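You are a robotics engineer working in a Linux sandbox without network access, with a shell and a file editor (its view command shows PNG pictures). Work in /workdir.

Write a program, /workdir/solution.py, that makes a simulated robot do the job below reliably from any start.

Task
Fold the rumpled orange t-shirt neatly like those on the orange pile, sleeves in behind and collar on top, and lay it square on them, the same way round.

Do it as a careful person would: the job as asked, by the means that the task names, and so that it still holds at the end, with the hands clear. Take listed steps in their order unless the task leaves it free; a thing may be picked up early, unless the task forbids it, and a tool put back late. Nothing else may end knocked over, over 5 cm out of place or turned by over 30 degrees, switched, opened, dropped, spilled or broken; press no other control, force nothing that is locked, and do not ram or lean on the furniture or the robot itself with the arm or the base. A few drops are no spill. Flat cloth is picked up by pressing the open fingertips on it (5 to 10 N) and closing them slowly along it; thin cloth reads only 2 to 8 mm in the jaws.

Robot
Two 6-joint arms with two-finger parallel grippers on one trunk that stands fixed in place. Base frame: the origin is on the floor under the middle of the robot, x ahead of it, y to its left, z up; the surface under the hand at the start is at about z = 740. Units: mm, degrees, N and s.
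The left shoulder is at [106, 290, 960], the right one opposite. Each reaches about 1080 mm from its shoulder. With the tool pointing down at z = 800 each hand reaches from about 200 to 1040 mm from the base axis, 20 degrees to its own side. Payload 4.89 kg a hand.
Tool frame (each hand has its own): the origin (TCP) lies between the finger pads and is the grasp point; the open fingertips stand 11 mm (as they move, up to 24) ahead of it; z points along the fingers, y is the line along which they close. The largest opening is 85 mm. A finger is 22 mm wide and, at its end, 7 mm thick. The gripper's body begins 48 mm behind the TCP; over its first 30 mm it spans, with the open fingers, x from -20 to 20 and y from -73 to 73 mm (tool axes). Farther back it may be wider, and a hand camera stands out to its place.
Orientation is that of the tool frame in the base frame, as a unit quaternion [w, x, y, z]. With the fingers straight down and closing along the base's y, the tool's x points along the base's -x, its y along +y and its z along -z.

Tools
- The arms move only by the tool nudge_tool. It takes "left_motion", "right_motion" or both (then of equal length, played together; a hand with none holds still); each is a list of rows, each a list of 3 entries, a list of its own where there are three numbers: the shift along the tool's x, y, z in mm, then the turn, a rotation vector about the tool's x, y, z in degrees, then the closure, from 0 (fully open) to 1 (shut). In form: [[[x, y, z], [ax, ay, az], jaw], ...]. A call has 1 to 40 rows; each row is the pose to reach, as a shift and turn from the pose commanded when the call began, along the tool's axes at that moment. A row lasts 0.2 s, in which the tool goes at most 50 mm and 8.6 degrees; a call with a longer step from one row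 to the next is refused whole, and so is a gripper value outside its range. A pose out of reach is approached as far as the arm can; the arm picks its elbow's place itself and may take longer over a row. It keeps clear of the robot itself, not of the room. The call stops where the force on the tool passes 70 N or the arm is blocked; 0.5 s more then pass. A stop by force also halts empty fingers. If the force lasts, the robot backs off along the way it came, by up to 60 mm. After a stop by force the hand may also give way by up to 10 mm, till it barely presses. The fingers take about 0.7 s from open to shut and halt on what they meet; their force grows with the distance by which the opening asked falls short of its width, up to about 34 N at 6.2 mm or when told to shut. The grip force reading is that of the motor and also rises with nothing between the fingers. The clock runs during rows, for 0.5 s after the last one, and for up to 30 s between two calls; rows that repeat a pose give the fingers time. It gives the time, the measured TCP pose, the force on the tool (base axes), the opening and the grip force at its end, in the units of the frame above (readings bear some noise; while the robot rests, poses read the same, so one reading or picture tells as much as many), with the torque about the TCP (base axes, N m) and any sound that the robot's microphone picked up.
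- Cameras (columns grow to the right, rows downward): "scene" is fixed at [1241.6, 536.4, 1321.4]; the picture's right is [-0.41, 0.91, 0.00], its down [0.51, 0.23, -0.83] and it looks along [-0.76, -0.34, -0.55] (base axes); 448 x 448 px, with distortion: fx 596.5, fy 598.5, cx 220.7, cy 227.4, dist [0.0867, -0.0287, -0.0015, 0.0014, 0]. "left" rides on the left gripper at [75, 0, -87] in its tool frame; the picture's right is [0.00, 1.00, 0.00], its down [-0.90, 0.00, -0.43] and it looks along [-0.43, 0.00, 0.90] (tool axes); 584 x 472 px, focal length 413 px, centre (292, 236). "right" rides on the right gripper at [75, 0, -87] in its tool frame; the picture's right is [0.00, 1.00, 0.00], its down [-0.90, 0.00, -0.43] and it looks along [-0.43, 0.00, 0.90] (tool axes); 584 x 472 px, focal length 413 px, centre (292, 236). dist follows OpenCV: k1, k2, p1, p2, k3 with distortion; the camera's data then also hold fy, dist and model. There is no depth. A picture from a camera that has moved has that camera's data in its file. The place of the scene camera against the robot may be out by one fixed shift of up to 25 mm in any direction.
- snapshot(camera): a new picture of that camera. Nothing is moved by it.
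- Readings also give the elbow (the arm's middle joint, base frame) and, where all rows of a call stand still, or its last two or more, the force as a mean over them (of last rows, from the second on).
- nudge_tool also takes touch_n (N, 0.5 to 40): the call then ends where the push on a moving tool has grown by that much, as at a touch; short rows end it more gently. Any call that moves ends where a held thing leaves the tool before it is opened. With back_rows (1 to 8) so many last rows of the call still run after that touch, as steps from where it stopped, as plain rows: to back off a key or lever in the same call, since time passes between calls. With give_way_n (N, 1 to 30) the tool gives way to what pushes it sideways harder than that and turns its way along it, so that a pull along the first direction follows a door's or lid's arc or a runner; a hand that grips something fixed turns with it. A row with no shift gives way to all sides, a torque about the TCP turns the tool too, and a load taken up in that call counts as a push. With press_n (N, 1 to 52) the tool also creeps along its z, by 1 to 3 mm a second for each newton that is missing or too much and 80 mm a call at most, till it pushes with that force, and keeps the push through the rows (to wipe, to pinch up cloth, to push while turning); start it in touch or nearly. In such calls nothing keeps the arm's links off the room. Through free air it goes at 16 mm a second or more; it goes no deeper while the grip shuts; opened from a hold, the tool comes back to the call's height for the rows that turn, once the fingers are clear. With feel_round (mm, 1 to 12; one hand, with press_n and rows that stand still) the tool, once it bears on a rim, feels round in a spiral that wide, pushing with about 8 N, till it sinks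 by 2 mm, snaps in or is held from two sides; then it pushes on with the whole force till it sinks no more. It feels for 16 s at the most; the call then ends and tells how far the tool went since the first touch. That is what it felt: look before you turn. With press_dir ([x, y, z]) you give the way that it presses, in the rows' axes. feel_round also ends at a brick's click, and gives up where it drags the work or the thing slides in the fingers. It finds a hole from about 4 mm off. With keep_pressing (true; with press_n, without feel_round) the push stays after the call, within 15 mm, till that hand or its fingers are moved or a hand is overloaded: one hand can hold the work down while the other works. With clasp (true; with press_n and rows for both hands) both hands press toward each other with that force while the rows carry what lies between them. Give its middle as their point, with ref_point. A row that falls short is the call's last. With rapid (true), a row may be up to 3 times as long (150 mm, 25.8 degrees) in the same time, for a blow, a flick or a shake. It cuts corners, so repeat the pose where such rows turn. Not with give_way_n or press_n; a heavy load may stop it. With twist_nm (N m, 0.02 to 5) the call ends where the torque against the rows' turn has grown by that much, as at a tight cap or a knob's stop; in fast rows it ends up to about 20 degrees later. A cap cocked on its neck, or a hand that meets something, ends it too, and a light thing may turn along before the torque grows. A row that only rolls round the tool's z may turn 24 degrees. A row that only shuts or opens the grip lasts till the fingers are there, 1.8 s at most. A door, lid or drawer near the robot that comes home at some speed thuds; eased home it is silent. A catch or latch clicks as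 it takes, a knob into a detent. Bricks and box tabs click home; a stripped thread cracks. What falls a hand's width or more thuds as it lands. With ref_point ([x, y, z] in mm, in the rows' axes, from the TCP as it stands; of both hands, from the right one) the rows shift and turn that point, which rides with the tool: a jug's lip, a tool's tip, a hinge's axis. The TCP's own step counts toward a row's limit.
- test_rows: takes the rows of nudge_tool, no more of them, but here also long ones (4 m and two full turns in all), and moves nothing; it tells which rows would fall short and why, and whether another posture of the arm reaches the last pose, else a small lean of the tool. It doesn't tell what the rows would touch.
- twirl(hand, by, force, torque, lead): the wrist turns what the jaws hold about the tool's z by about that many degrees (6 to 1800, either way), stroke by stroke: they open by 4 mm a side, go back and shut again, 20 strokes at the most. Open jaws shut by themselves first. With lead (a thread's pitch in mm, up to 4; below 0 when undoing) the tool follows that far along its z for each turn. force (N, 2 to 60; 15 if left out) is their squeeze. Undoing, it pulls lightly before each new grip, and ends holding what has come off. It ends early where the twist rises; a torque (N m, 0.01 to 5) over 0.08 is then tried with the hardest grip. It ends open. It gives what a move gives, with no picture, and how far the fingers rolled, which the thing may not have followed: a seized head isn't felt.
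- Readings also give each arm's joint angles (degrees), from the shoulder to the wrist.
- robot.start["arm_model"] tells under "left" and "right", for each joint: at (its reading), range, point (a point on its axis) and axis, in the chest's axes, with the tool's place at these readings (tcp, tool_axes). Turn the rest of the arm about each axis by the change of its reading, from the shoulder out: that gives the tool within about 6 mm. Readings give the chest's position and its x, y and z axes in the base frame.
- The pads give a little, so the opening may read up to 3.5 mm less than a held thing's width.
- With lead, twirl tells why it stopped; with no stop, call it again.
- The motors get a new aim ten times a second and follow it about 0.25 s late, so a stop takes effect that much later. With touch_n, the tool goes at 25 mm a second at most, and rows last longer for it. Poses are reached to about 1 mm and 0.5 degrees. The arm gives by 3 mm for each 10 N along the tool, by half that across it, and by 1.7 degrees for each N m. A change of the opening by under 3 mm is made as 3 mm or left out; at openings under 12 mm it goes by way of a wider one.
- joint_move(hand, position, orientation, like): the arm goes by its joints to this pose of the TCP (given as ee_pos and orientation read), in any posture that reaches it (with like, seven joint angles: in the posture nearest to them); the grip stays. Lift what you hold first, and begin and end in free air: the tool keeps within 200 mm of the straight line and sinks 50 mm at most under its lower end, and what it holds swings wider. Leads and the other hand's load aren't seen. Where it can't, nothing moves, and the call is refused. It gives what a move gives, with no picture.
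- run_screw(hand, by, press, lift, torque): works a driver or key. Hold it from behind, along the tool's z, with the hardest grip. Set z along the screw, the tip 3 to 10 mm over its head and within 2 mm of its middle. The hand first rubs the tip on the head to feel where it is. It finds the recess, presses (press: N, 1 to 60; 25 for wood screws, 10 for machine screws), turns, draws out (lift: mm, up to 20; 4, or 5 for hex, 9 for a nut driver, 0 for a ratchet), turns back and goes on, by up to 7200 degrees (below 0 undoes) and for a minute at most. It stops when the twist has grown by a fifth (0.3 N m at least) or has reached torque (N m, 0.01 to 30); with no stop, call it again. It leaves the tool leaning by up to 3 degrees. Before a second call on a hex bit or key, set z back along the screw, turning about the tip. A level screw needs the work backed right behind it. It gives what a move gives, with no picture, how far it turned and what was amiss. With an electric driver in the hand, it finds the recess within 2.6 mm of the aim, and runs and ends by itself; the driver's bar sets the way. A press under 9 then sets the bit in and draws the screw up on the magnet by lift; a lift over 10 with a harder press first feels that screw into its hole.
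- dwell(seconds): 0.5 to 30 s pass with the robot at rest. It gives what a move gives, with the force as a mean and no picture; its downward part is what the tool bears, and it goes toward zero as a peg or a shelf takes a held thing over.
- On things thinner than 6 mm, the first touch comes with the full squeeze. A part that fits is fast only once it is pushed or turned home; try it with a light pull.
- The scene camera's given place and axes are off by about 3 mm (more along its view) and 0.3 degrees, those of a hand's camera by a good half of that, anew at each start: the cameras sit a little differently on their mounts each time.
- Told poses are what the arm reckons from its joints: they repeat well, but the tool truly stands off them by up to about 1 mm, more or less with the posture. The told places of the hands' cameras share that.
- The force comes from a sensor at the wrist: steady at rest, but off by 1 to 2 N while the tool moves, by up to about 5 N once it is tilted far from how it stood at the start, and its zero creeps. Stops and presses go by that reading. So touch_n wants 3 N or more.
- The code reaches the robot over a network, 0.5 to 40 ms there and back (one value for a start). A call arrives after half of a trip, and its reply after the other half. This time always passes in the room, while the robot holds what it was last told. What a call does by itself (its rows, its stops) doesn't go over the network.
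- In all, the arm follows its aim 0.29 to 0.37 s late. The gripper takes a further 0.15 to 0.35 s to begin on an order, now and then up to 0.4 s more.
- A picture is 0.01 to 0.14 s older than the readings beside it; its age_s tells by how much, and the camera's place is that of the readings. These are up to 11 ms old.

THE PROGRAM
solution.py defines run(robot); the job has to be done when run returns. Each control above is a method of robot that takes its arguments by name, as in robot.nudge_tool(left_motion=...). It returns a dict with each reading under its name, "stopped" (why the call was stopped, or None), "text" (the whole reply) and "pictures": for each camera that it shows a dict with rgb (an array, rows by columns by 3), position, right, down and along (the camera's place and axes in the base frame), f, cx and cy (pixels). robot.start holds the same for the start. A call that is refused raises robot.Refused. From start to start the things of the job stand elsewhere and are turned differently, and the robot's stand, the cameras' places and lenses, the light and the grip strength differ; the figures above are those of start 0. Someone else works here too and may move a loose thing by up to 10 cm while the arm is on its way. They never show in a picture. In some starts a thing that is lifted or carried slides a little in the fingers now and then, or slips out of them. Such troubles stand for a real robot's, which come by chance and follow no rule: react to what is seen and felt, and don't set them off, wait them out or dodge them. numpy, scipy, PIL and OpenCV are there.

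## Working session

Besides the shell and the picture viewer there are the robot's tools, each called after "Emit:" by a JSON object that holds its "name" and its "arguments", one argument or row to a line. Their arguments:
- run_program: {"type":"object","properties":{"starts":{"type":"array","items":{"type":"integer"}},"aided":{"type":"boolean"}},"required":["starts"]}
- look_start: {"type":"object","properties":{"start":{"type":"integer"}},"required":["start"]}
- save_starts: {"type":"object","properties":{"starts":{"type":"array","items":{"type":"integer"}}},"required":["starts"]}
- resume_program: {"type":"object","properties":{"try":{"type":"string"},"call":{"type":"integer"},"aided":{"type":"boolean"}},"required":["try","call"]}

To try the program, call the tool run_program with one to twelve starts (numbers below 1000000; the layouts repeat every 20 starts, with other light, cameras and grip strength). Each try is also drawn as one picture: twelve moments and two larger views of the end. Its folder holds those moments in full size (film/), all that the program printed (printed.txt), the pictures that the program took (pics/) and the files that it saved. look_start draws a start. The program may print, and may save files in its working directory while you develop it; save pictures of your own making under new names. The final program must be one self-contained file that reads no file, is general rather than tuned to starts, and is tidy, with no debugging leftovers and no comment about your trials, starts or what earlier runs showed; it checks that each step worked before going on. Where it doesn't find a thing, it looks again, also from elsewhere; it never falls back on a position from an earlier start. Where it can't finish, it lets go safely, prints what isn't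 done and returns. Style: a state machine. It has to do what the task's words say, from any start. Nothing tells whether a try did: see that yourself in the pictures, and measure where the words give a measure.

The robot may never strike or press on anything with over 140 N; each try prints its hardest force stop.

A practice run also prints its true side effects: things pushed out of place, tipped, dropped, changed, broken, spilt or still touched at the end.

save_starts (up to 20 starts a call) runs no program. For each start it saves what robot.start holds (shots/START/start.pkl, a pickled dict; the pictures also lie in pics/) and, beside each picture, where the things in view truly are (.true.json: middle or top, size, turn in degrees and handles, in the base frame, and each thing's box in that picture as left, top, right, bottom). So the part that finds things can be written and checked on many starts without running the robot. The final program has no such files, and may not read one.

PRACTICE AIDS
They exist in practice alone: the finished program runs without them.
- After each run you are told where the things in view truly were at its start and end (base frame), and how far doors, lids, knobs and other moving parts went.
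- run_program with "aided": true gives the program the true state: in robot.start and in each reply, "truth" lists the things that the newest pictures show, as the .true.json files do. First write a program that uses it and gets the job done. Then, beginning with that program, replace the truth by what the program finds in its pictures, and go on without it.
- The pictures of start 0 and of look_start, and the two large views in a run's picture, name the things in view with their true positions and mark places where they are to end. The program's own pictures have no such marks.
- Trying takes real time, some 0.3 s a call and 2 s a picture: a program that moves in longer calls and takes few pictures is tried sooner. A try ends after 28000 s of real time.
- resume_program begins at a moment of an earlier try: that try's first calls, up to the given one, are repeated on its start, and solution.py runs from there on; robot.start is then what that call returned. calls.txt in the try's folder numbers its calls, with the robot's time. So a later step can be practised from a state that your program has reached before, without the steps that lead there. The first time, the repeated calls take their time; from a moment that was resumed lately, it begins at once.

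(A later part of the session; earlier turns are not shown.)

```bash
cd /workdir/dev; ls; cat e7.py; cat lib3.py
```

```text
arm.py
e1.py
e2.py
e3.py
e4.py
e5.py
e6.py
e7.py
e8.py
e9.py
kin.py
lib0.py
lib1.py
lib2.py
lib3.py
mock.py
t1.py
t2.py
t3.py
t4.py
t5.py
t6.py
t7.py
tools.py
vis.py
LANES = {6: (548, 210, -150, (755, -335, -103)), 13: (614, 210, -210, (592, -372, -95)), 18: (737, 310, -250, (642, -439, -105)),
         10: (549, 210, -160, (701, -354, -107)), 17: (628, 210, -235, (545, -388, -93)), 19: (719, 360, -90, (711, -283, -72))}
def job(b):
    mock = type(b.robot).__name__ == "Mock"
    if mock:
        k = b.robot.k
        def tr(tag): return pickle.load(open(f"/workdir/runs/007_start{k}/survey_{tag}.pkl", "rb"))[1]
    else:
        k = min(LANES, key=lambda k: np.hypot(*(np.array(LANES[k][3][:2]) - [t for t in b.r["truth"] if "yaw" in t][0]["centre"][:2])))
        def tr(tag): return b.shirt()
    lane = list(LANES).index(k); _, xe, y0, pile = LANES[k]
    OC = lambda tag: np.array(tr(tag)["own_corners"])[:, :2]
    c = np.array(tr("heap")["centre"])
    u = unit(c[:2] - OC("heap")[0]); yl = wrap(ang(u), 180)
    b.go(right=W((450, -400), 1080), speed=650)
    b.pinch({"left": (OC("heap")[0] + 13 * u, yl)}, w=28); b.held("left")
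    xl = max(xe + 200, 480); yt = y0 + 130
    b.go(left=[W(z=876), W((xl, yt + 60), 1226), W((xl, yt), 1520)], hold=2); b.say("hang"); b.held("left")
    b.go(left=[W((xl, yt + 30), 1416), W((xl, yt + 250), 1196), W((xl, yt + 560), 876)], speed=400); b.say("line")
    b.go(right=b.view("right", xl - 70, yt, 1150), speed=700, acc=2000); pickle.dump(([b.snap("right")], b.shirt()), open("survey_tail.pkl", "wb")); b.truth()
    oc = OC("tail"); t = int(np.argmin(oc[:, 1])); print("tail is", t)
    b.pinch({"right": (oc[t] + [0, 20], 0)}, w=40); b.held("right")
    d = np.linalg.norm(b.pos("left") - b.pos("right")); print("dist", d)
    yc = y0 + 400; xf = max(xe + 30, 335)
    def both(pts, d, yc, **k): return {h: [W((x, yc + SIDE[h] * d / 2), z, **{a: v[h] for a, v in k.items()}) for x, z in pts] for h in HANDS}
    b.go(**both([(xl, 976), (xf + 480, 1246)], d, yc), speed=400); b.say("lifted"); b.held(*HANDS)
    d = b.stretch(800) - 10
    b.go(**both([(xf + 480, 1166), (xf + 300, 936), (xf + 120, 786), (xf + 20, 752)], d, yc), speed=350); b.say("laid"); b.held(*HANDS)
    b.release(HANDS)
    b.survey("diag", yc, xs=(xf + 90,))
    oc = OC("diag"); N = np.array(tr("diag")["neck"][:2])
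    P = rigid([(5, 5), (660, 237), (525, -105)], [oc[0], N, oc[3]])
    th = ang(P(100, 0) - P(0, 0)); UF = 320
    class Bar:
        def __init__(s, extra):
            v = b.xy("left") - b.xy("right"); s.d = np.linalg.norm(v) + extra; s.a = ang(v); s.m = (b.xy("left") + b.xy("right")) / 2
            s.yaw = {h: b.st[h][3] - s.a for h in HANDS}; print("bar", round(s.d), round(s.a))
        def path(s, L): return {h: [W(np.array(m) + SIDE[h] * way(a) * s.d / 2, z, yaw=s.yaw[h] + a) for m, a, z in L] for h in HANDS}
        def lift(s, m, a, z, z0=TZ, first=0.25):
            L = []
            for f in np.linspace(1 / 6, 1, 6):
                g = max(0, (f - first) / (1 - first)); L.append((s.m + (np.array(m) - s.m) * g, s.a + wrap(a - s.a) * g, z0 + (z - z0) * min(1, 1.3 * f)))
            return s.path(L)
    if lane < 3:
        b.pinch({"left": (P(15, 15), th), "right": (P(568, 8), th + 180)}, w=32, look=True); b.held(*HANDS)
        bar = Bar(8); yc = y0 + 150 + bar.d / 2; xn = max(xe + 70, 350)
        b.go(**bar.lift((xn, yc), 90, TZ + 640), speed=400, hold=1); b.say("side hang"); b.held(*HANDS)
        b.go(**bar.path([((x, yc), 90, TZ + z) for x, z in ((xn - 20, 540), (xn + 380, 100), (xn + 480, 12))]), speed=350); b.say("side laid"); b.held(*HANDS)
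        b.release(HANDS)
        b.survey("flat", yc, xs=(xn + 20, xn + 250))
        if mock: oc = np.array([[xn + 490, yc + 290], [xn + 25, yc + 290]]); N = np.array([xn + 257, yc - 370])
        else: oc = OC(""); N = np.array(tr("")["neck"][:2])
        P = rigid([(3, 3), (660, 237), (3, 471)], [oc[0], N, oc[1]]); th = ang(P(100, 0) - P(0, 0))
        spots = {"left": (P(UF, 35), th + 90), "right": (P(UF, 474 - 20), th + 90)}
    else:
        v = 300
        while P(UF, v)[0] > xf + 20 + 24: v += 2
        print("diag at v", v)
        spots = {"left": (P(UF, 14), th + 90), "right": (P(UF, v), th + 90)}
    off = ((spots["left"][0] + spots["right"][0]) / 2 - P(UF, 237)) @ way(th + 90)
    b.pinch(spots, w=32, look=True); b.held(*HANDS)
    th = -70; A, B = way(th), way(th + 90)
    F = np.array([max(xe + 200, 545), y0 + 430]) + off * B
    bar = Bar(5)
    b.go(**bar.lift(F + 400 * A, th + 90, TZ + 430), speed=400, hold=2); b.say("half hang"); b.held(*HANDS); b.truth(); b.snap("scene")
    b.go(**bar.path([(F + s * A, th + 90, TZ + z) for s, z in ((410, 360), (130, 80), (60, 30), (0, 12))]), speed=300); b.say("half laid"); b.held(*HANDS)
    b.release(HANDS, away=-20 * A)
    b.survey("half", F[1] - 120, xs=(F[0] - 170, F[0] + 20), dy=170)
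    N = F - off * B + 330 * A if mock else np.array(tr("")["neck"][:2])
    F = F - 10 * A; print("neck from fold", (N - F) @ A, "hem", [((q - F) @ A).round() for q in OC("diag")[:2]])
    F = N - A * ((N - F) @ A)
    w = [36, 44, 36, 44, 36, 44][lane]
    b.pinch({"left": (F + 15 * A + 141 * B, th), "right": (N - 42 * A + 141 * B, th)}, w=w, n=8, look=True); b.held(*HANDS)
    pa = pile[2] + 90; A, B = way(pa), way(pa + 90); PZ = 779
    bar = Bar(5); c = np.array(pile[:2]) + A * (-183 + 15 + bar.d / 2)
    b.go(**bar.lift(c + 70 * B, pa + 180, PZ + 540, first=0.4), speed=350, acc=700, hold=3); b.say("A hang"); b.held(*HANDS); b.truth(); b.snap("scene")
    b.go(**bar.path([(c + t * B, pa + 180, PZ + z) for t, z in ((65, 490), (-130, 286))]), speed=220); b.say("B laid"); b.truth(); b.snap("scene")
    b.go(**bar.path([(c + t * B, pa + 180, PZ + z) for t, z in ((-75, 255), (65, 120), (135, 14))]), speed=220); b.say("A laid"); b.held(*HANDS)
    b.release(HANDS, away=20 * B)
    b.go(left=[W(z=950), W((450, 300), 1050, yaw=0)], right=[W(z=950), b.view("right", pile[0] - 160, pile[1], 1220)], speed=700, acc=2000, hold=1)
    pics = [b.snap("right")]
    b.go(right=b.view("right", pile[0] + 20, pile[1], 1150), hold=1); pics.append(b.snap("right")); b.truth()
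    pickle.dump((pics, b.shirt()), open("survey_end.pkl", "wb"))
import time, pickle, os
_log = open("log.txt", "w")
_print = print
def print(*a, **k): _print(*a, file=_log, flush=True)
import numpy as np, cv2
from scipy.spatial.transform import Rotation as Rot

HANDS = ("left", "right")
SIDE = {"left": 1.0, "right": -1.0}
DOWN = np.array([[-1.0, 0, 0], [0, 1, 0], [0, 0, -1]])
UP = np.array([0, 0, 1.0])
TZ = 740.0
TIP = 24.0
def unit(v):
    v = np.asarray(v, float); return v / np.linalg.norm(v)
def ang(u): return float(np.degrees(np.arctan2(u[1], u[0])))
def way(a): return np.array([np.cos(np.radians(a)), np.sin(np.radians(a))])
def wrap(a, m=360): return (a + m / 2) % m - m / 2
def tip(w): return 24.0 - 57 * (1 - np.sqrt(1 - (max(w / 2 - 6, 0) / 57) ** 2))
def q2m(q): return Rot.from_quat([q[1], q[2], q[3], q[0]]).as_matrix()

def posture(hand, p):
    """Heading of the arm's plane, least outward tilt, and reach to spare, for fingertip places p."""
    p = np.asarray(p, float)
    x, y, h = p[..., 0] - 60, (p[..., 1] * SIDE[hand] - 420), p[..., 2] - 960
    rho = np.maximum(np.hypot(x, y), 150)
    heading = SIDE[hand] * (np.arctan2(y, x) + np.arcsin(134 / rho))
    r = np.sqrt(rho ** 2 - 134 ** 2)
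    D, k = np.hypot(r, h), np.hypot(100, 242 + TIP)
    c = np.clip((D ** 2 + k ** 2 - 805 ** 2) / (2 * D * k), -1, 1)
    tilt = np.maximum(0, np.arctan2(h, r) - np.arccos(c) + np.arctan2(242 + TIP, 100))
    return np.degrees(heading), np.degrees(tilt), 805 + k - D

def dot(a, b): return (a * b).sum(-1)
def wrist(hand, p, z):
    """For fingertip places p and finger directions z (mirrored onto the left arm): the wrist's two corners and the arm plane."""
    W = p - (242 + TIP) * z; rel = W - BASE
    psi = np.arctan2(rel[..., 1], rel[..., 0]) + np.arcsin(np.minimum(1, 134 / np.hypot(rel[..., 0], rel[..., 1])))
    side = np.stack([-np.sin(psi), np.cos(psi), 0 * psi], -1)
    a = np.cross(z, side); a /= np.linalg.norm(a, axis=-1, keepdims=True)
    P = W - 100 * a
    return W, P, side, np.linalg.norm(P + 134 * side - BASE, axis=-1)
BASE = np.array([60, 420, 960.0])
def tool_poses(hand, S):
    """S: rows of x, y, z (fingertips), yaw, least outward tilt, sideways lean, opening."""
    m = np.array([1, SIDE[hand], 1.0])
    heading, least, _ = posture(hand, S[:, :3])
    a = np.radians(heading); r = np.c_[np.cos(a), np.sin(a), 0 * a]; l = np.cross(r, UP)
    lean = S[:, 5:6]
    tilts = np.maximum(least, S[:, 4])[:, None] + np.arange(0, 40, 4.0)
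    v = np.radians(tilts[..., None] * l[:, None] + (lean * r)[:, None]); n = np.linalg.norm(v, axis=-1, keepdims=True) + 1e-9
    z = -UP * np.cos(n) - np.cross(v / n, UP) * np.sin(n)
    d = np.minimum.accumulate(wrist(hand, (S[:, :3] * m)[:, None], z * m)[3], axis=1)
    tilt = np.array([np.interp(-max(805.5, e[-1] + .01), -e, t) for e, t in zip(d, tilts)])
    R = Rot.from_rotvec(tilt[:, None] * l + lean * r, degrees=True) * Rot.from_euler("z", S[:, 3:4], degrees=True) * Rot.from_matrix(DOWN)
    return S[:, :3] - TIP * R.as_matrix()[:, :, 2], R
LEANS = {"left": np.array([(t, l) for t in range(0, 71, 10) for l in (0, -10, -20, -30)]), "right": np.array([(0, 0), (0, 10), (0, 20), (0, 30)])}
RAD = np.array([88, 95, 38, 40, 40, 42, 25, 25.])
def links(hand, S):
    m = np.array([1, SIDE[hand], 1.0]); p, R = tool_poses(hand, S); R = R.as_matrix()
    p, x, z = p * m, R[:, :, 0] * m, R[:, :, 2] * m
    W, P, l, d = wrist(hand, p + TIP * z, z); r = np.cross(l, UP)
    e = np.arctan2(P[:, 2] - BASE[2], dot(P - BASE, r)) + np.arccos(np.clip((d * d + 425 ** 2 - 392 ** 2) / (850 * d), -1, 1))
    E = BASE + 425 * (np.cos(e)[:, None] * r + np.sin(e)[:, None] * UP); cam = p + 75 * x - 87 * z
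    C = [(BASE - 138 * l, E - 138 * l), (E - 147 * l, E - 27 * l), (E - 7 * l, P + 127 * l), (P + 137 * l, P), (P + (P - W) / 5, W), (W - 20 * z, W + 170 * z), (p - 50 * z, p + 10 * z), (cam, cam - 25 * z)]
    return np.array(C).transpose(2, 0, 1, 3) * m, d
def gap(CL, CR):
    P = CL[:, :, 0, None] + np.linspace(0, 1, 7)[:, None] * (CL[:, :, 1, None] - CL[:, :, 0, None])
    A = CR[:, None, None, :, 0]; D = CR[:, None, None, :, 1] - A; Q = P[:, :, :, None] - A
    f = np.clip(dot(Q, D) / dot(D, D), 0, 1)
    return (np.linalg.norm(Q - f[..., None] * D, axis=-1).min(2) - RAD[:, None] - RAD).min((1, 2))
def keep_apart(paths):
    """Fills in how the wrists lean along a two-hand path so that the arms clear each other."""
    run = np.r_[0, np.cumsum(np.maximum(*[np.linalg.norm(np.diff(S[:, :3], axis=0), axis=1) for S in paths.values()]) + 1e-3)]
    idx = np.unique(np.r_[np.searchsorted(run, np.arange(0, run[-1], 40)), len(run) - 1])
    for S in paths.values(): S[:, 4:6] = S[0, 4:6] * np.maximum(0, 1 - run / min(run[-1], 200))[:, None]
    if gap(*[links(h, paths[h][idx])[0] for h in HANDS]).min() > 16: return
    i, j = [g.ravel() for g in np.indices([len(LEANS[h]) for h in HANDS])]
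    options = np.c_[LEANS["left"][i], LEANS["right"][j]]
    change = ((options[:, None] - options) ** 2).sum(-1) * 3.0
    total = ((options - np.r_[paths["left"][0, 4:6], paths["right"][0, 4:6]]) ** 2).sum(1) * 3.0
    back = []; gaps = []
    for n in idx[1:]:
        C = {}
        for h in HANDS:
            S = np.tile(paths[h][n], (len(LEANS[h]), 1)); S[:, 4:6] = LEANS[h]; C[h] = links(h, S)
        g = gap(C["left"][0][i], C["right"][0][j]); gaps.append(g)
        over = np.maximum(0, np.maximum(C["left"][1][i], C["right"][1][j]) - 807)
        back.append((total[:, None] + change).argmin(0))
        total = (total[:, None] + change).min(0) + (options ** 2).sum(1) * (0.3 if paths["left"][n, 2] > 860 else 5) + 100 * np.maximum(0, 20 - g) ** 2 + 1e4 * over
    pick = [total.argmin()]
    for b in back[::-1]: pick.insert(0, b[pick[0]])
    worst = min(g[k] for g, k in zip(gaps, pick[1:]))
    if worst < 10: print("   tight", worst.round())
    chosen = options[pick].astype(float); chosen[0] = np.r_[paths["left"][0, 4:6], paths["right"][0, 4:6]]
    for k in range(4): paths[HANDS[k // 2]][:, 4 + k % 2] = np.interp(run, run[idx], chosen[:, k])

KEYS = dict(x=0, y=1, z=2, yaw=3, tilt=4, lean=5, w=6)
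def W(xy=None, z=None, **k):
    if xy is not None: k.update(x=xy[0], y=xy[1])
    if z is not None: k["z"] = z
    return k

class Bot:
    def __init__(s, robot):
        s.robot = robot; s.r = dict(robot.start); s.t0 = time.time(); s.calls = 0
        s.st = {}; s.cmd = {}
        for h in HANDS:
            s.st[h] = np.zeros(7); w = s.r[h + "_width"]; s.st[h][6] = 0 if w < 15 else min(w, 85); s.sync(h)
    def sync(s, h):
        p, R = np.array(s.r[h + "_ee_pos"], float), q2m(s.r[h + "_orientation"])
        s.cmd[h] = (p, Rot.from_matrix(R))
        S = np.r_[p + TIP * R[:, 2], 0, s.st[h][4:]]
        T = tool_poses(h, S[None])[1].as_matrix()[0] @ DOWN
        mid = float(posture(h, S[:3])[0]); S[3] = mid + wrap(ang((T.T @ R @ DOWN)[:, 0]) - mid)
        s.st[h] = S
    def take(s, r):
        s.r.update(r); s.calls += 1
        for k in r:
            if "out of reach" in k or "short" in k: print("   !", k, r[k])
        return r
    def pos(s, h): return s.st[h][:3].copy()
    def xy(s, h): return s.st[h][:2].copy()
    def force(s, h): return np.array(s.r[h + "_ft_force"], float)
    def say(s, tag):
        print(f"#{s.calls} [{s.r['clock']:.1f}s {time.time()-s.t0:.0f}r] {tag}", s.r['stopped'] or "", *[f"{h[0]}:{s.st[h][:6].round(0).astype(int).tolist()} F{s.force(h).round(1).tolist()} w{s.r[h+'_width']}" for h in HANDS], flush=True)
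    def play(s, states, **kw):
        n = len(next(iter(states.values())))
        for a in range(0, n, 40):
            args, ends = {}, {}
            for h, S in states.items():
                S = np.asarray(S[a:a + 40], float); p, R = tool_poses(h, S); p0, R0 = s.cmd[h]
                d, t = R0.inv().apply(p - p0), (R0.inv() * R).as_rotvec(degrees=True)
                args[h + "_motion"] = [[d[i].tolist(), t[i].tolist(), float(np.clip(1 - S[i, 6] / 85, 0, 1))] for i in range(len(S))]
                ends[h] = (S[-1].copy(), (p[-1], R[-1]))
                Rs = Rot.concatenate([R0, R])
                if np.linalg.norm(np.diff(np.vstack([p0, p]), axis=0), axis=1).max() > 49 or np.degrees((Rs[:-1].inv() * Rs[1:]).magnitude().max()) > 8.4: args["rapid"] = True
            r = s.take(s.robot.nudge_tool(**args, **kw))
            for h in states:
                s.st[h], s.cmd[h] = ends[h]
                if r["stopped"] or "press_n" in kw or any("out of reach" in k for k in r) or np.linalg.norm(np.array(r[h + "_ee_pos"]) - s.cmd[h][0]) > 12:
                    s.sync(h)
            if r["stopped"]: break
        return r
    def go(s, left=None, right=None, speed=450, acc=1200, hold=0, **kw):
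        ways = {h: (w if isinstance(w, list) else [w]) for h, w in (("left", left), ("right", right)) if w is not None}
        dense = {}; steps = 0
        for h, L in ways.items():
            K = [s.st[h].copy()]
            for w in L:
                K.append(K[-1].copy())
                for k, v in w.items(): K[-1][KEYS[k]] = v
            t = np.linspace(0, len(L), 24 * len(L) + 1)
            dense[h] = np.column_stack([np.interp(t, range(len(K)), c) for c in np.array(K).T])
        if len(dense) == 2: keep_apart(dense)
        for h in dense:
            p, R = tool_poses(h, dense[h])
            steps = np.maximum(steps, np.maximum(np.linalg.norm(np.diff(p, axis=0), axis=1), 5.9 * np.degrees((R[:-1].inv() * R[1:]).magnitude())) + 1e-4)
        S = np.r_[0, np.cumsum(steps)]; L = S[-1]
        v = min(speed, np.sqrt(L * acc)); T = L / v + v / acc; n = max(1, int(np.ceil(T / 0.2)))
        t = np.arange(1, n + 1) / n * T; ta = v / acc
        d = np.where(t < ta, acc * t * t / 2, np.where(t > T - ta, L - acc * (T - t) ** 2 / 2, v * (t - ta / 2)))
        d = np.r_[d, [L] * hold]
        return s.play({h: np.column_stack([np.interp(d, S, c) for c in D.T]) for h, D in dense.items()}, **kw)
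    def snap(s, cam): return s.take(s.robot.snapshot(camera=cam))["pictures"][cam]
    def shirt(s):
        for t in s.r.get("truth", []):
            if "neck" in t: return t
    def truth(s):
        t = s.shirt()
        if t: print("   truth", *[np.array(t[k]).astype(int).tolist() for k in ("centre", "own_corners", "neck")], t["lies_open"], t["top_z"])
    def level_yaw(s, h, xy, yaw, w):
        heading, tilt, _ = posture(h, [xy[0], xy[1], TZ])
        room = np.degrees(np.arcsin(min(1, 2.0 / (w * np.sin(np.radians(tilt)) + 1e-6))))
        off = wrap(yaw - heading, 180)
        return float(yaw - off + np.clip(off, -room, room))
    def pinch(s, spots, w=35, n=7, z=TZ, over=70, look=False):
        """spots: hand -> (xy, yaw)"""
        s.go(**{h: W(xy, z + over, yaw=s.level_yaw(h, xy, yaw, w), tilt=0, lean=0, w=w) for h, (xy, yaw) in spots.items()}, speed=650, acc=1800)
        if look:
            for h in spots: s.snap(h)
        s.go(**{h: W(z=z + 2 - (TIP - tip(w))) for h in spots}, speed=200); s.say("down")
        rows = {}
        for h in spots:
            rows[h] = np.tile(s.st[h], (7, 1)); rows[h][:, 6] = np.array([1, 1, 1, .75, .5, .25, 0]) * w
        s.play(rows, press_n=n); s.say("pinch")
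    def release(s, hands, away=None, w=40, up=70):
        rows = {}
        for h in hands:
            S = np.tile(s.st[h], (5, 1)); S[:, 6] = w
            S[1:, 2] += up * np.array([.1, .35, .7, 1])
            if away is not None: S[1:, :2] += np.outer([.35, .7, .9, 1], away)
            rows[h] = S
        s.play(rows); s.say("released")
    def held(s, *hands):
        for h in hands:
            if s.r[h + "_width"] < 0.8: raise RuntimeError("lost " + h)
    def view(s, h, x, y, z=1260):
        while posture(h, [x, y, z])[1] > 0:
            if z > 1130: z -= 20
            else: y += 25 * np.sign(420 * SIDE[h] - y); x -= 10
        return W((x, y), z, yaw=0, tilt=0, lean=0, w=85)
    def survey(s, tag, yc, xs=(450, 680), dy=200):
        pics = []
        for i, x in enumerate(xs):
            s.go(**{h: ([W(z=max(s.st[h][2], 900))] if i == 0 else []) + [s.view(h, x, yc + SIDE[h] * dy)] for h in HANDS}, speed=700, acc=2000, hold=1)
            pics += [s.snap(h) for h in HANDS]
        pickle.dump((pics, s.shirt()), open(f"survey_{tag}.pkl", "wb")); s.say("survey " + tag); s.truth()
        return pics
    def stretch(s, dmax, lim=1.2, step=24):
        u = unit(s.xy("left") - s.xy("right"))
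        T = lambda: (s.force("right") - s.force("left"))[:2] @ u / 2
        f0 = T(); d = np.linalg.norm(s.xy("left") - s.xy("right"))
        while d < dmax:
            d += step
            s.go(**{h: W(s.xy(h) + SIDE[h] * u * step / 2) for h in HANDS})
            print("   d", round(d), "T", round(T() - f0, 1))
            if T() - f0 > lim: break
        return d

def run(robot):
    b = Bot(robot)
    try: job(b)
    except RuntimeError as e: _print("abort", e); b.say("abort")
    _print("sim", b.r["clock"], "real", round(time.time() - b.t0))

def rigid(A, B):
    """A (pattern) onto B (table), mirrored if need be; returns a function."""
    A, B = np.array(A, float), np.array(B, float)
    U, _, Vt = np.linalg.svd((A - A.mean(0)).T @ (B - B.mean(0))); M = U @ Vt
    return lambda u, v: (np.array([u, v]) - A.mean(0)) @ M + B.mean(0)
```

```bash
cd /workdir/dev; cat mock.py tools.py vis.py; cat e8.py e9.py
```

```text
import numpy as np, pickle, sys, os, importlib.util
from scipy.spatial.transform import Rotation as Rot
import arm
from lib1 import ik, tip, q2m
RANGE=np.array([[-170,170],[-95,112],[2,164],[-66,273],[-170,170],[-175,175]])
class Refused(Exception): pass
class Mock:
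    Refused=Refused
    mock=True
    def __init__(s,k,pics=None):
        s.start=pickle.load(open(f'/workdir/shots/{k}/start.pkl','rb')); s.k=k
        s.start.setdefault("truth",[])
        s.p={h:np.array(s.start[h+'_ee_pos'],float) for h in('left','right')}
        s.R={h:q2m(s.start[h+'_orientation']) for h in s.p}; s.w={h:85. for h in s.p}; s.clock=0; s.n=0; s.q7={h:0 for h in s.p}; s.warn=set()
    def reply(s):
        r=dict(stopped=None,clock=round(s.clock,1),text='')
        for h in s.p:
            q=Rot.from_matrix(s.R[h]).as_quat(); z=(s.p[h]+s.R[h][:,2]*tip(s.w[h]))[2]
            r.update({h+'_ee_pos':s.p[h].tolist(),h+'_orientation':[q[3],*q[:3]],h+'_ft_force':[0,0,max(0,(747-z)/.3)],h+'_width':max(s.w[h],3.)})
        return r
    def say(s,*a):
        if (s.n,a[0]) not in s.warn: s.warn.add((s.n,a[0])); print('start',s.k,'call',s.n,*a)
    def nudge_tool(s,left_motion=None,right_motion=None,rapid=False,**kw):
        s.n+=1; M={h:m for h,m in(('left',left_motion),('right',right_motion)) if m}
        n=len(next(iter(M.values()))); assert 1<=n<=40 and all(len(m)==n for m in M.values())
        assert not(rapid and 'press_n' in kw)
        P0=dict(s.p); R0=dict(s.R)
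        for i in range(n):
            for h,m in M.items():
                d,t,j=m[i]; assert 0<=j<=1
                p=P0[h]+R0[h]@np.array(d); R=R0[h]@Rot.from_rotvec(t,degrees=True).as_matrix()
                k=3 if rapid else 1
                if np.linalg.norm(p-s.p[h])>50*k or np.degrees(Rot.from_matrix(s.R[h].T@R).magnitude())>8.6*k: s.say('STEP',h,i,np.linalg.norm(p-s.p[h]),np.degrees(Rot.from_matrix(s.R[h].T@R).magnitude()))
                q,dd=ik(h,p,R)
                if q is None or dd>812: s.say('REACH '+h,p.round(),round(dd))
                else:
                    q[3]=(q[3]+66)%360-66
                    if (q<RANGE[:,0]).any() or (q>RANGE[:,1]).any() or abs(q[5]-s.q7[h])>100: s.say('JOINT '+h,p.round(),q.round())
                    s.q7[h]=q[5]
                if p[2]+R[2,2]*tip(85*(1-j))<741: s.say('LOW '+h,p.round())
                if p[0]<305 and p[2]<900: s.say('NEAR '+h,p.round())
                s.p[h],s.R[h],s.w[h]=p,R,85*(1-j)
            g=arm.gap(*[arm.links(h,s.p[h][None],s.R[h][None])[0] for h in('left','right')])[0]
            if g<8: s.say('CLOSE',round(g),s.p['left'].round(),s.p['right'].round())
        s.clock+=n*.2+.55
        return s.reply()
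    def dwell(s,seconds): s.n+=1; s.clock+=seconds; return s.reply()
    def snapshot(s,camera):
        s.n+=1; r=s.reply(); r['pictures']={camera:s.start['pictures'][camera]}; return r
def go(path,starts):
    os.makedirs('/tmp/mock',exist_ok=True); os.chdir('/tmp/mock')
    for k in starts:
        sp=importlib.util.spec_from_file_location('sol',path); m=importlib.util.module_from_spec(sp); sp.loader.exec_module(m); m.run(Mock(k))
if __name__=='__main__': go('/workdir/solution.py',[int(a) for a in sys.argv[1:]])
import numpy as np, cv2, pickle, glob, json, os
def load(png):
    p=json.load(open(png[:-4]+'.json'))
    p={k:(np.array(v) if isinstance(v,list) else v) for k,v in p.items()}
    p['rgb']=cv2.imread(png)[:,:,::-1].copy()
    return p
def project(p,X):
    d=np.asarray(X,float)-p['position']
    z=d@p['along']; x=d@p['right']/z; y=d@p['down']/z
    if 'dist' in p:
        k1,k2,p1,p2,k3=p['dist']; r2=x*x+y*y; g=1+k1*r2+k2*r2*r2+k3*r2**3
        x,y=x*g+2*p1*x*y+p2*(r2+2*x*x), y*g+p1*(r2+2*y*y)+2*p2*x*y
        z=np.where(r2>1.0,-1,z)
    u=p['cx']+p['f']*x; v=p['cy']+p.get('fy',p['f'])*y
    return np.where(z>0,u,-1e4),np.where(z>0,v,-1e4)
def ortho(p,z=740,x0=100,x1=1300,y0=-900,y1=1300,res=2.0):
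    xs=np.arange(x0,x1,res); ys=np.arange(y0,y1,res)
    X,Y=np.meshgrid(xs,ys,indexing='ij')
    u,v=project(p,np.stack([X,Y,np.full_like(X,z)],-1))
    im=cv2.remap(p['rgb'],u.astype('f4'),v.astype('f4'),cv2.INTER_LINEAR)
    return im
def grid(im,x0=100,y0=-900,res=2.0,step=100):
    im=im.copy()
    for x in range(int(np.ceil(x0/step)*step),int(x0+im.shape[0]*res),step):
        r=int((x-x0)/res); im[r,::4]=(0,255,255); cv2.putText(im,str(x),(0,r),0,0.35,(0,255,0))
    for y in range(int(np.ceil(y0/step)*step),int(y0+im.shape[1]*res),step):
        c=int((y-y0)/res); im[::4,c]=(0,255,255); cv2.putText(im,str(y),(c,10),0,0.35,(0,255,0))
    return im
def save(name,im): cv2.imwrite('/workdir/pics/'+name+'.png',np.ascontiguousarray(im[:,:,::-1]))
def sheet(name,files,cols=4,h=380):
    ims=[]
    for f in files:
        im=cv2.imread(f); w=int(h*584/472)
        im=cv2.resize(im,(int(im.shape[1]*h/im.shape[0]),h),interpolation=cv2.INTER_AREA)
        c=np.zeros((h,max(w,im.shape[1]),3),'u1'); c[:,:im.shape[1]]=im; c=c[:,:w].copy()
        cv2.putText(c,os.path.basename(f)[:-4],(3,14),0,0.5,(0,255,0),1); ims.append(c)
    while len(ims)%cols: ims.append(np.zeros_like(ims[0]))
    cv2.imwrite('/workdir/pics/'+name+'.png',np.vstack([np.hstack(ims[i:i+cols]) for i in range(0,len(ims),cols)]))
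FING=np.zeros((472,584),'u1')
for P in ([(0,380),(100,280),(155,280),(165,360),(120,472),(0,472)],):
    P=np.array(P); cv2.fillPoly(FING,[P],1); cv2.fillPoly(FING,[np.c_[584-P[:,0],P[:,1]]],1)
def mosaic(pics,z=745,x0=150,x1=1150,y0=-400,y1=700,res=2.0):
    xs=np.arange(x0,x1,res); ys=np.arange(y0,y1,res)
    X,Y=np.meshgrid(xs,ys,indexing='ij'); G=np.stack([X,Y,np.full_like(X,z)],-1)
    best=np.full(X.shape,1e9); im=np.zeros(X.shape+(3,),'u1')
    for p in pics:
        u,v=project(p,G); u=u.astype('f4'); v=v.astype('f4')
        ok=cv2.remap(1-FING,u,v,cv2.INTER_NEAREST)>0
        d=np.hypot(X-p['position'][0],Y-p['position'][1])/(p['position'][2]-z)
        m=ok&(d<best); best[m]=d[m]; im[m]=cv2.remap(p['rgb'],u,v,cv2.INTER_LINEAR)[m]
    return im
def surveys(name,runs,tags,cols=3,marks=True,**kw):
    T=[]; k=dict(x0=150,x1=1150,y0=-400,y1=700,res=2.0); k.update(kw)
    for tag in tags:
        for r in runs:
            f=f'/workdir/runs/{r}/survey_{tag}.pkl'
            if os.path.exists(f):
                pics,t=pickle.load(open(f,'rb')); im=mosaic(pics,**k)
                if t and marks:
                    for i,q in enumerate(t['own_corners']+[t['neck']]):
                        cv2.putText(im,str(i),(int((q[1]-k['y0'])/k['res'])-4,int((q[0]-k['x0'])/k['res'])+4),0,0.45,(0,255,255),1)
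            else: im=mosaic([],**k)
            cv2.putText(im,r+' '+tag,(30,25),0,0.5,(255,255,0),1); T.append(grid(im,k['x0'],k['y0'],k['res'],200))
    while len(T)%cols: T.append(T[0]*0)
    save(name,np.vstack([np.hstack(T[i:i+cols]) for i in range(0,len(T),cols)]))
def sweep(pics,c,a,half=(240,200),res=2.0,zs=np.arange(736,850,2.0),win=5):
    """height map in the frame of centre c, heading a (rows along heading)"""
    A=np.array([np.cos(np.radians(a)),np.sin(np.radians(a))]); B=np.array([-A[1],A[0]])
    S,T=np.meshgrid(np.arange(-half[0],half[0],res),np.arange(-half[1],half[1],res),indexing='ij')
    XY=np.array(c)+S[...,None]*A+T[...,None]*B
    G=[np.log(cv2.GaussianBlur(p['rgb'].astype('f4').mean(2),(0,0),0.8)+5) for p in pics]
    best=np.full(S.shape,-9.);H=np.zeros(S.shape); col=np.zeros(S.shape+(3,),'u1')
    bl=lambda x,s=win:cv2.GaussianBlur(x,(0,0),s)
    for z in zs:
        I=[];ok=[]
        for p,g in zip(pics,G):
            u,v=project(p,np.dstack([XY,np.full(S.shape,z)])); u=u.astype('f4');v=v.astype('f4')
            i=cv2.remap(g,u,v,cv2.INTER_LINEAR,borderMode=cv2.BORDER_REPLICATE); i=i-bl(i,3); I.append(i/np.sqrt(bl(i*i,2)+1e-5)); ok.append(cv2.remap(1-FING,u,v,cv2.INTER_NEAREST)>0)
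            if p is pics[0]: c0=cv2.remap(p['rgb'],u,v,cv2.INTER_LINEAR)
        num=0;den=1e-6
        for i in range(len(I)):
            for j in range(i):
                w=(ok[i]&ok[j]).astype('f4'); num=num+bl(I[i]*I[j]*w); den=den+bl(w)
        s=num/np.maximum(den,.5); m=s>best; best[m]=s[m];H[m]=z;col[m]=c0[m]
    return H,best,col
def heights(name,items,z0=740,z1=840):
    T=[]
    for pics,c,a,label in items:
        H,b,col=sweep(pics,c,a)
        im=cv2.applyColorMap(np.clip((H-z0)/(z1-z0)*255,0,255).astype('u1'),cv2.COLORMAP_TURBO)[:,:,::-1].copy(); im[b<.15]=0
        out=[]
        for i in (col,im):
            i=cv2.resize(i,None,fx=1.5,fy=1.5); f=lambda s,t:(int((t+200)*.75),int((s+240)*.75))
            cv2.rectangle(i,f(-186,-143),f(186,143),(255,255,255),1); out.append(i)
        for s in range(-160,170,64):
            for t in range(-120,130,60): cv2.putText(out[1],str(int(H[(s+240)//2,(t+200)//2]-779)),(f(s,t)[0]-8,f(s,t)[1]+4),0,0.4,(0,0,0),1)
        cv2.putText(out[0],label,(3,14),0,0.45,(0,255,0),1); T.append(np.vstack(out))
    save(name,np.hstack(T))
import sys,time,pickle,glob,os
exec(open('/workdir/src/a_head.py').read()+open('/workdir/src/c_vision.py').read())
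import tools
def crop(ch,c,half=(200,200),scale=1.0,layer=None,pics=None,z=746):
    x0,y0=c[0]-half[0],c[1]-half[1]
    im=tools.mosaic(pics,z=z,x0=x0,x1=x0+2*half[0]-.01,y0=y0,y1=y0+2*half[1]-.01,res=1/scale)
    px=lambda p:(int(round((p[1]-y0)*scale)),int(round((p[0]-x0)*scale)))
    if layer is not None:
        for k in cv2.findContours(np.uint8(layer),cv2.RETR_LIST,cv2.CHAIN_APPROX_NONE)[0]:
            cv2.polylines(im,[np.int32([px(ch.GRID[r,c_]) for c_,r in k[:,0]])],True,(0,255,255),1)
    return im,px
def tile(name,T,cols):
    while len(T)%cols: T.append(T[0]*0)
    tools.save(name,np.vstack([np.hstack(T[i:i+cols]) for i in range(0,len(T),cols)]))
def wpinch(b, h, xy, yaw, w, n, wig, rows=8):
    b.go(**{h: W(xy, TZ + 50, yaw=yaw, tilt=0, lean=0, w=w)}, speed=650, acc=1800)
    b.go(**{h: W(z=TZ + 3 - (TIP - tip(w)))}, speed=200)
    f = np.r_[1, 1, np.linspace(1, 0, rows + 1)[1:], 0, 0, 0]
    S = np.tile(b.st[h], (len(f), 1)); S[:, 6] = f * w
    S[:, :2] += way(S[0, 3]) * wig * (np.arange(len(f)) % 2)[:, None]
    t = b.r["clock"]; b.play({h: S}, press_n=n); b.say(f"pinch {b.r['clock'] - t:.1f}s wig {wig} n {n}")
def job(b):
    y = b.shirt()["centre"][1]
    P = lambda: [(t["centre"], t["yaw"], t["tilt"]) for t in b.r["truth"] if "yaw" in t]
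    if y > 100 or abs(y + 11) < 2:
        print(P()); (cx, cy, _), yaw, _ = P()[0]
        A, B = way(yaw + 90), way(yaw + 180); c = np.array([cx + 8, cy])
        def look():
            b.go(right=[W(z=900, lean=0), b.view("right", c[0] - 170, c[1])], hold=1); b.snap("right"); print(P())
        if y < 0:
            b.go(right=[W(c, 860, yaw=0, w=85), W(z=782 - 13)], speed=300); b.say("top")
            S = np.tile(b.st["right"], (15, 1)); S[:, 1] -= np.r_[0, 0, 0, np.arange(1, 13) * 10]
            b.play({"right": S}, press_n=10); b.say("dragged"); look()
            return
        for sgn in (-1, 1):
            (cx, cy, _), yaw, _ = P()[0]; B = way(yaw + 180); c = np.array([cx + 8, cy])
            lean = 0 if y > 135 else 20 * sgn
            b.go(right=[W(c - sgn * 185 * B, 900, yaw=yaw + 180, w=85, lean=lean), W(z=TZ + (8 if lean == 0 else 13) - 13)]); b.say("beside")
            for t in (-160, -140, -100, 100):
                b.go(right=W(c + sgn * t * B), speed=80, **({"touch_n": 25} if t == -140 else {})); b.say("push")
                if b.r["stopped"]: break
            b.go(right=W(b.xy("right") - sgn * 20 * B)); c = c + sgn * 250 * B; look()
        return
    c = np.array(b.shirt()["centre"]); OC = lambda: np.array(b.shirt()["own_corners"])[0, :2]
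    u = unit(c[:2] - OC()); yl = wrap(ang(u), 180)
    for wig, n in ((1.5, 7), (3, 7), (1.5, 5), (0.7, 7)):
        wpinch(b, "left", OC() + 15 * u, yl, 30, n, wig)
        b.go(left=W(z=TZ + 30), hold=2); b.say("lifted"); b.truth()
        b.go(left=W(b.xy("left") - 4 * u, TZ + 8)); b.release(["left"], away=-10 * u); b.snap("left")
def job(b):
    yc = (b.pos("left")[1] + b.pos("right")[1]) / 2; pics = []; T = b.r["truth"]
    for x, dy in ((400, 200), (660, 200), (660, 580), (400, 580)):
        b.go(**{h: b.view(h, x, yc + SIDE[h] * dy) for h in HANDS}, speed=700, acc=2000, hold=1); b.say("view")
        pics += [b.snap(h) for h in HANDS]
    pickle.dump((pics, T), open("survey_all.pkl", "wb"))
```

```bash
cd /workdir; ls runs | tail -60; ls runs/015_start6 runs/015_start6/film; cat runs/015_start6/log.txt; nproc; free -g
```

```text
007_start6
008_start13
009_start17
010_start17
011_start10
011_start13
011_start17
011_start18
011_start19
011_start6
012_start10
012_start13
012_start17
012_start18
012_start19
012_start6
013_start13
013_start14
013_start16
013_start2
014_start13
014_start17
014_start18
014_start6
015_start10
015_start13
015_start17
015_start18
015_start19
015_start6
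016_start12
016_start13
016_start17
016_start19
016_start5
016_start8
017_start20
017_start21
017_start22
017_start23
017_start24
017_start25
017_start26
017_start27
017_start28
017_start29
017_start30
017_start31
018_start32
018_start33
018_start34
018_start35
018_start36
018_start37
018_start38
018_start39
018_start40
018_start42
018_start46
018_start58
runs/015_start6:
calls.txt
film
film.png
log.txt
pics
printed.txt
solution.py
survey_diag.pkl
survey_end.pkl
survey_flat.pkl
survey_half.pkl
survey_tail.pkl

runs/015_start6/film:
00_0s.png
01_14s.png
02_22s.png
03_34s.png
04_52s.png
05_59s.png
06_73s.png
07_77s.png
08_88s.png
09_103s.png
10_106s.png
11_117s.png
#3 [4.4s 26r] down  l:[440, 74, 741, -34, 0, 0] F[-1.1, 0.4, 6.4] w28.3 r:[450, -400, 1080, 0, 0, 0] F[0.0, 0.2, 0.2] w85.3
#4 [7.5s 106r] pinch  l:[441, 73, 743, -34, 0, 0] F[-0.8, -0.6, 5.9] w2.3 r:[450, -400, 1080, 0, 0, 0] F[-0.1, 0.3, 0.1] w85.3
#5 [10.8s 175r] hang  l:[480, -20, 1520, -34, 0, 0] F[-0.4, 0.3, 0.1] w2.1 r:[450, -400, 1080, 0, 0, 0] F[0.2, -0.1, -0.1] w85.3
#6 [14.3s 234r] line  l:[480, 540, 876, -34, 0, 0] F[-0.1, -1.1, -0.1] w2.3 r:[450, -400, 1080, 0, 0, 0] F[-0.2, 0.6, 0.0] w85.3
   truth [483, 137, 766] [[468, 548, 874], [436, 184, 742], [437, -127, 742], [491, 44, 750]] [558, 28, 742] 0.28 886.0
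tail is 2
#10 [21.5s 334r] down  l:[480, 540, 876, -34, 0, 0] F[-0.3, -0.3, -0.2] w2.3 r:[437, -107, 740, 0, 0, 0] F[-0.5, 1.6, 10.4] w38.4
#11 [25.4s 392r] pinch  l:[480, 540, 876, -34, 0, 0] F[-0.4, -0.1, 0.0] w2.3 r:[438, -107, 746, 0, 0, 0] F[-1.0, 1.7, 8.6] w4.8
dist 661.240153045775
#12 [29.2s 443r] lifted  l:[815, 581, 1246, -34, 0, 0] F[-0.7, -0.3, 0.2] w2.3 r:[815, -81, 1246, 0, 0, 0] F[-0.2, 1.2, -0.7] w4.8
   d 685 T 0.2
   d 709 T 1.6
#15 [34.3s 507r] laid  l:[355, 600, 752, -34, 0, 0] F[0.0, -1.4, 0.1] w2.3 r:[355, -100, 752, 0, 0, 0] F[0.4, 1.1, 0.3] w4.8
#16 [36.6s 540r] released  l:[355, 600, 822, -34, 0, 0] F[-0.6, 0.1, -1.0] w40.3 r:[355, -100, 822, 0, 0, 0] F[-0.3, 0.2, -0.3] w40.7
#19 [38.6s 545r] survey diag  l:[425, 450, 1260, 0, 0, 0] F[0.0, -0.3, 0.8] w85.3 r:[425, 50, 1260, 0, 0, 0] F[-0.1, -0.4, -0.1] w84.8
   truth [513, 183, 745] [[346, 596, 742], [617, 250, 741], [349, -114, 744], [817, 327, 742]] [693, -21, 742] 0.68 781.0
#23 [43.8s 575r] down  l:[352, 576, 741, -41, 0, 0] F[-0.6, -0.8, 2.1] w30.9 r:[772, 216, 741, 190, 0, 0] F[0.4, 0.1, 9.6] w30.9
#24 [52.1s 810r] pinch  l:[349, 575, 742, -41, 0, 0] F[-0.8, -0.5, 10.6] w5.7 r:[772, 215, 744, 190, 0, 0] F[0.3, -0.3, 7.9] w2.3
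bar 563 140
#25 [55.6s 916r] side hang  l:[350, 563, 1380, -91, 0, 0] F[-0.6, -1.1, -0.4] w5.2 r:[350, 0, 1380, 141, 0, 0] F[-0.5, 0.4, -1.3] w2.3
#26 [59.2s 1030r] side laid  l:[830, 563, 752, -91, 0, 0] F[-0.8, -0.5, 0.2] w5.2 r:[830, 0, 752, 141, 0, 0] F[-1.0, 0.1, 1.4] w2.3
#27 [61.5s 1082r] released  l:[830, 563, 822, -91, 0, 0] F[-0.1, -0.3, -0.6] w40.3 r:[830, 0, 822, 141, 0, 0] F[-0.3, 0.4, -0.3] w40.3
#33 [65.9s 1095r] survey flat  l:[600, 482, 1260, 0, 0, 0] F[-0.8, -0.9, 0.3] w83.6 r:[600, 82, 1200, 0, 0, 0] F[-0.2, 0.3, 0.2] w83.6
   truth [603, 215, 745] [[853, 575, 744], [399, 575, 742], [347, 55, 741], [754, 37, 741]] [600, -79, 742] 0.86 776.0
#37 [69.7s 1117r] down  l:[816, 253, 741, -2, 0, 0] F[-1.0, 0.1, 7.8] w31.9 r:[398, 265, 741, -2, 0, 0] F[0.2, 0.3, 5.1] w31.5
#38 [73.3s 1217r] pinch  l:[818, 254, 742, -1, 0, 0] F[0.7, -0.7, 6.4] w2.7 r:[398, 266, 743, -2, 0, 0] F[-0.2, -0.3, 6.5] w3.1
bar 426 -2
#39 [76.7s 1350r] half hang  l:[875, -26, 1170, 20, 10, 0] F[-0.2, 0.0, 0.0] w2.7 r:[475, -171, 1170, 20, 0, 10] F[0.2, 0.7, -1.0] w2.7
   truth [669, -90, 1005] [[854, 60, 863], [438, -123, 868], [409, -156, 933], [881, 21, 937]] [667, -72, 819] 0.13 1180.0
#41 [79.8s 1468r] half laid  l:[738, 350, 752, 20, 0, 0] F[-0.4, -2.4, 3.5] w2.7 r:[338, 205, 752, 20, 0, 0] F[0.4, -1.3, 2.6] w3.1
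#42 [82.3s 1501r] released  l:[731, 369, 822, 20, 0, 0] F[-0.4, -0.6, -0.3] w39.7 r:[331, 223, 822, 20, 0, 0] F[-0.2, -0.2, -0.4] w39.9
#48 [86.5s 1513r] survey half  l:[558, 327, 1260, 0, 0, 0] F[0.2, -1.0, 0.5] w85.3 r:[558, -13, 1260, 0, 0, 0] F[-0.2, -0.2, -0.3] w85.3
   truth [590, 132, 748] [[849, 132, 742], [415, -76, 742], [359, -6, 741], [807, 159, 741]] [657, -36, 742] 0.5 770.0
neck from fold 345.24912422082195 hem [np.float64(253.0), np.float64(300.0)]
#52 [89.9s 1535r] down  l:[677, 323, 741, -70, 0, 0] F[-1.3, -0.4, 11.8] w35.9 r:[775, 52, 741, -70, 0, 0] F[-1.1, -1.2, 11.3] w36.3
#53 [98.2s 1735r] pinch  l:[676, 323, 744, -70, 0, 0] F[0.5, -0.6, 7.7] w2.1 r:[775, 52, 745, -70, 0, 0] F[-0.9, -0.3, 8.1] w8.0
bar 294 110
#54 [102.7s 1836r] A hang  l:[607, -229, 1319, -13, 0, 0] F[0.5, 0.0, 0.6] w2.1 r:[893, -295, 1319, -13, 0, 0] F[-0.5, 0.3, -0.2] w4.4
   truth [751, -255, 1131] [[883, -276, 1217], [821, -148, 989], [815, -266, 847], [804, -240, 1128]] [938, -298, 1202] 0.13 1339.0
#56 [106.3s 1904r] B laid  l:[562, -424, 1065, -13, 0, -20] F[0.9, -0.6, 0.9] w2.1 r:[848, -490, 1065, -13, 0, 20] F[-0.9, 0.6, -1.0] w4.0
   truth [710, -425, 900] [[834, -465, 966], [801, -292, 817], [810, -310, 780], [760, -444, 876]] [881, -507, 938] 0.18 1076.0
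#58 [109.4s 1965r] A laid  l:[622, -166, 793, -13, 0, 0] F[0.1, -1.3, 1.8] w2.1 r:[908, -232, 793, -13, 0, 0] F[-0.4, -0.8, 0.9] w4.4
#59 [112.5s 1995r] released  l:[626, -146, 863, -13, 0, 0] F[-0.7, 0.2, -0.2] w39.9 r:[912, -212, 863, -13, 0, 0] F[-0.3, -0.2, -0.7] w39.9
   truth [734, -321, 795] [[865, -311, 784], [805, -286, 794], [809, -310, 780], [782, -354, 800]] [926, -362, 781] 0.3 836.0
2
               total        used        free      shared  buff/cache   available
Mem:               3           0           3           0           0           3
Swap:              0           0           0
```

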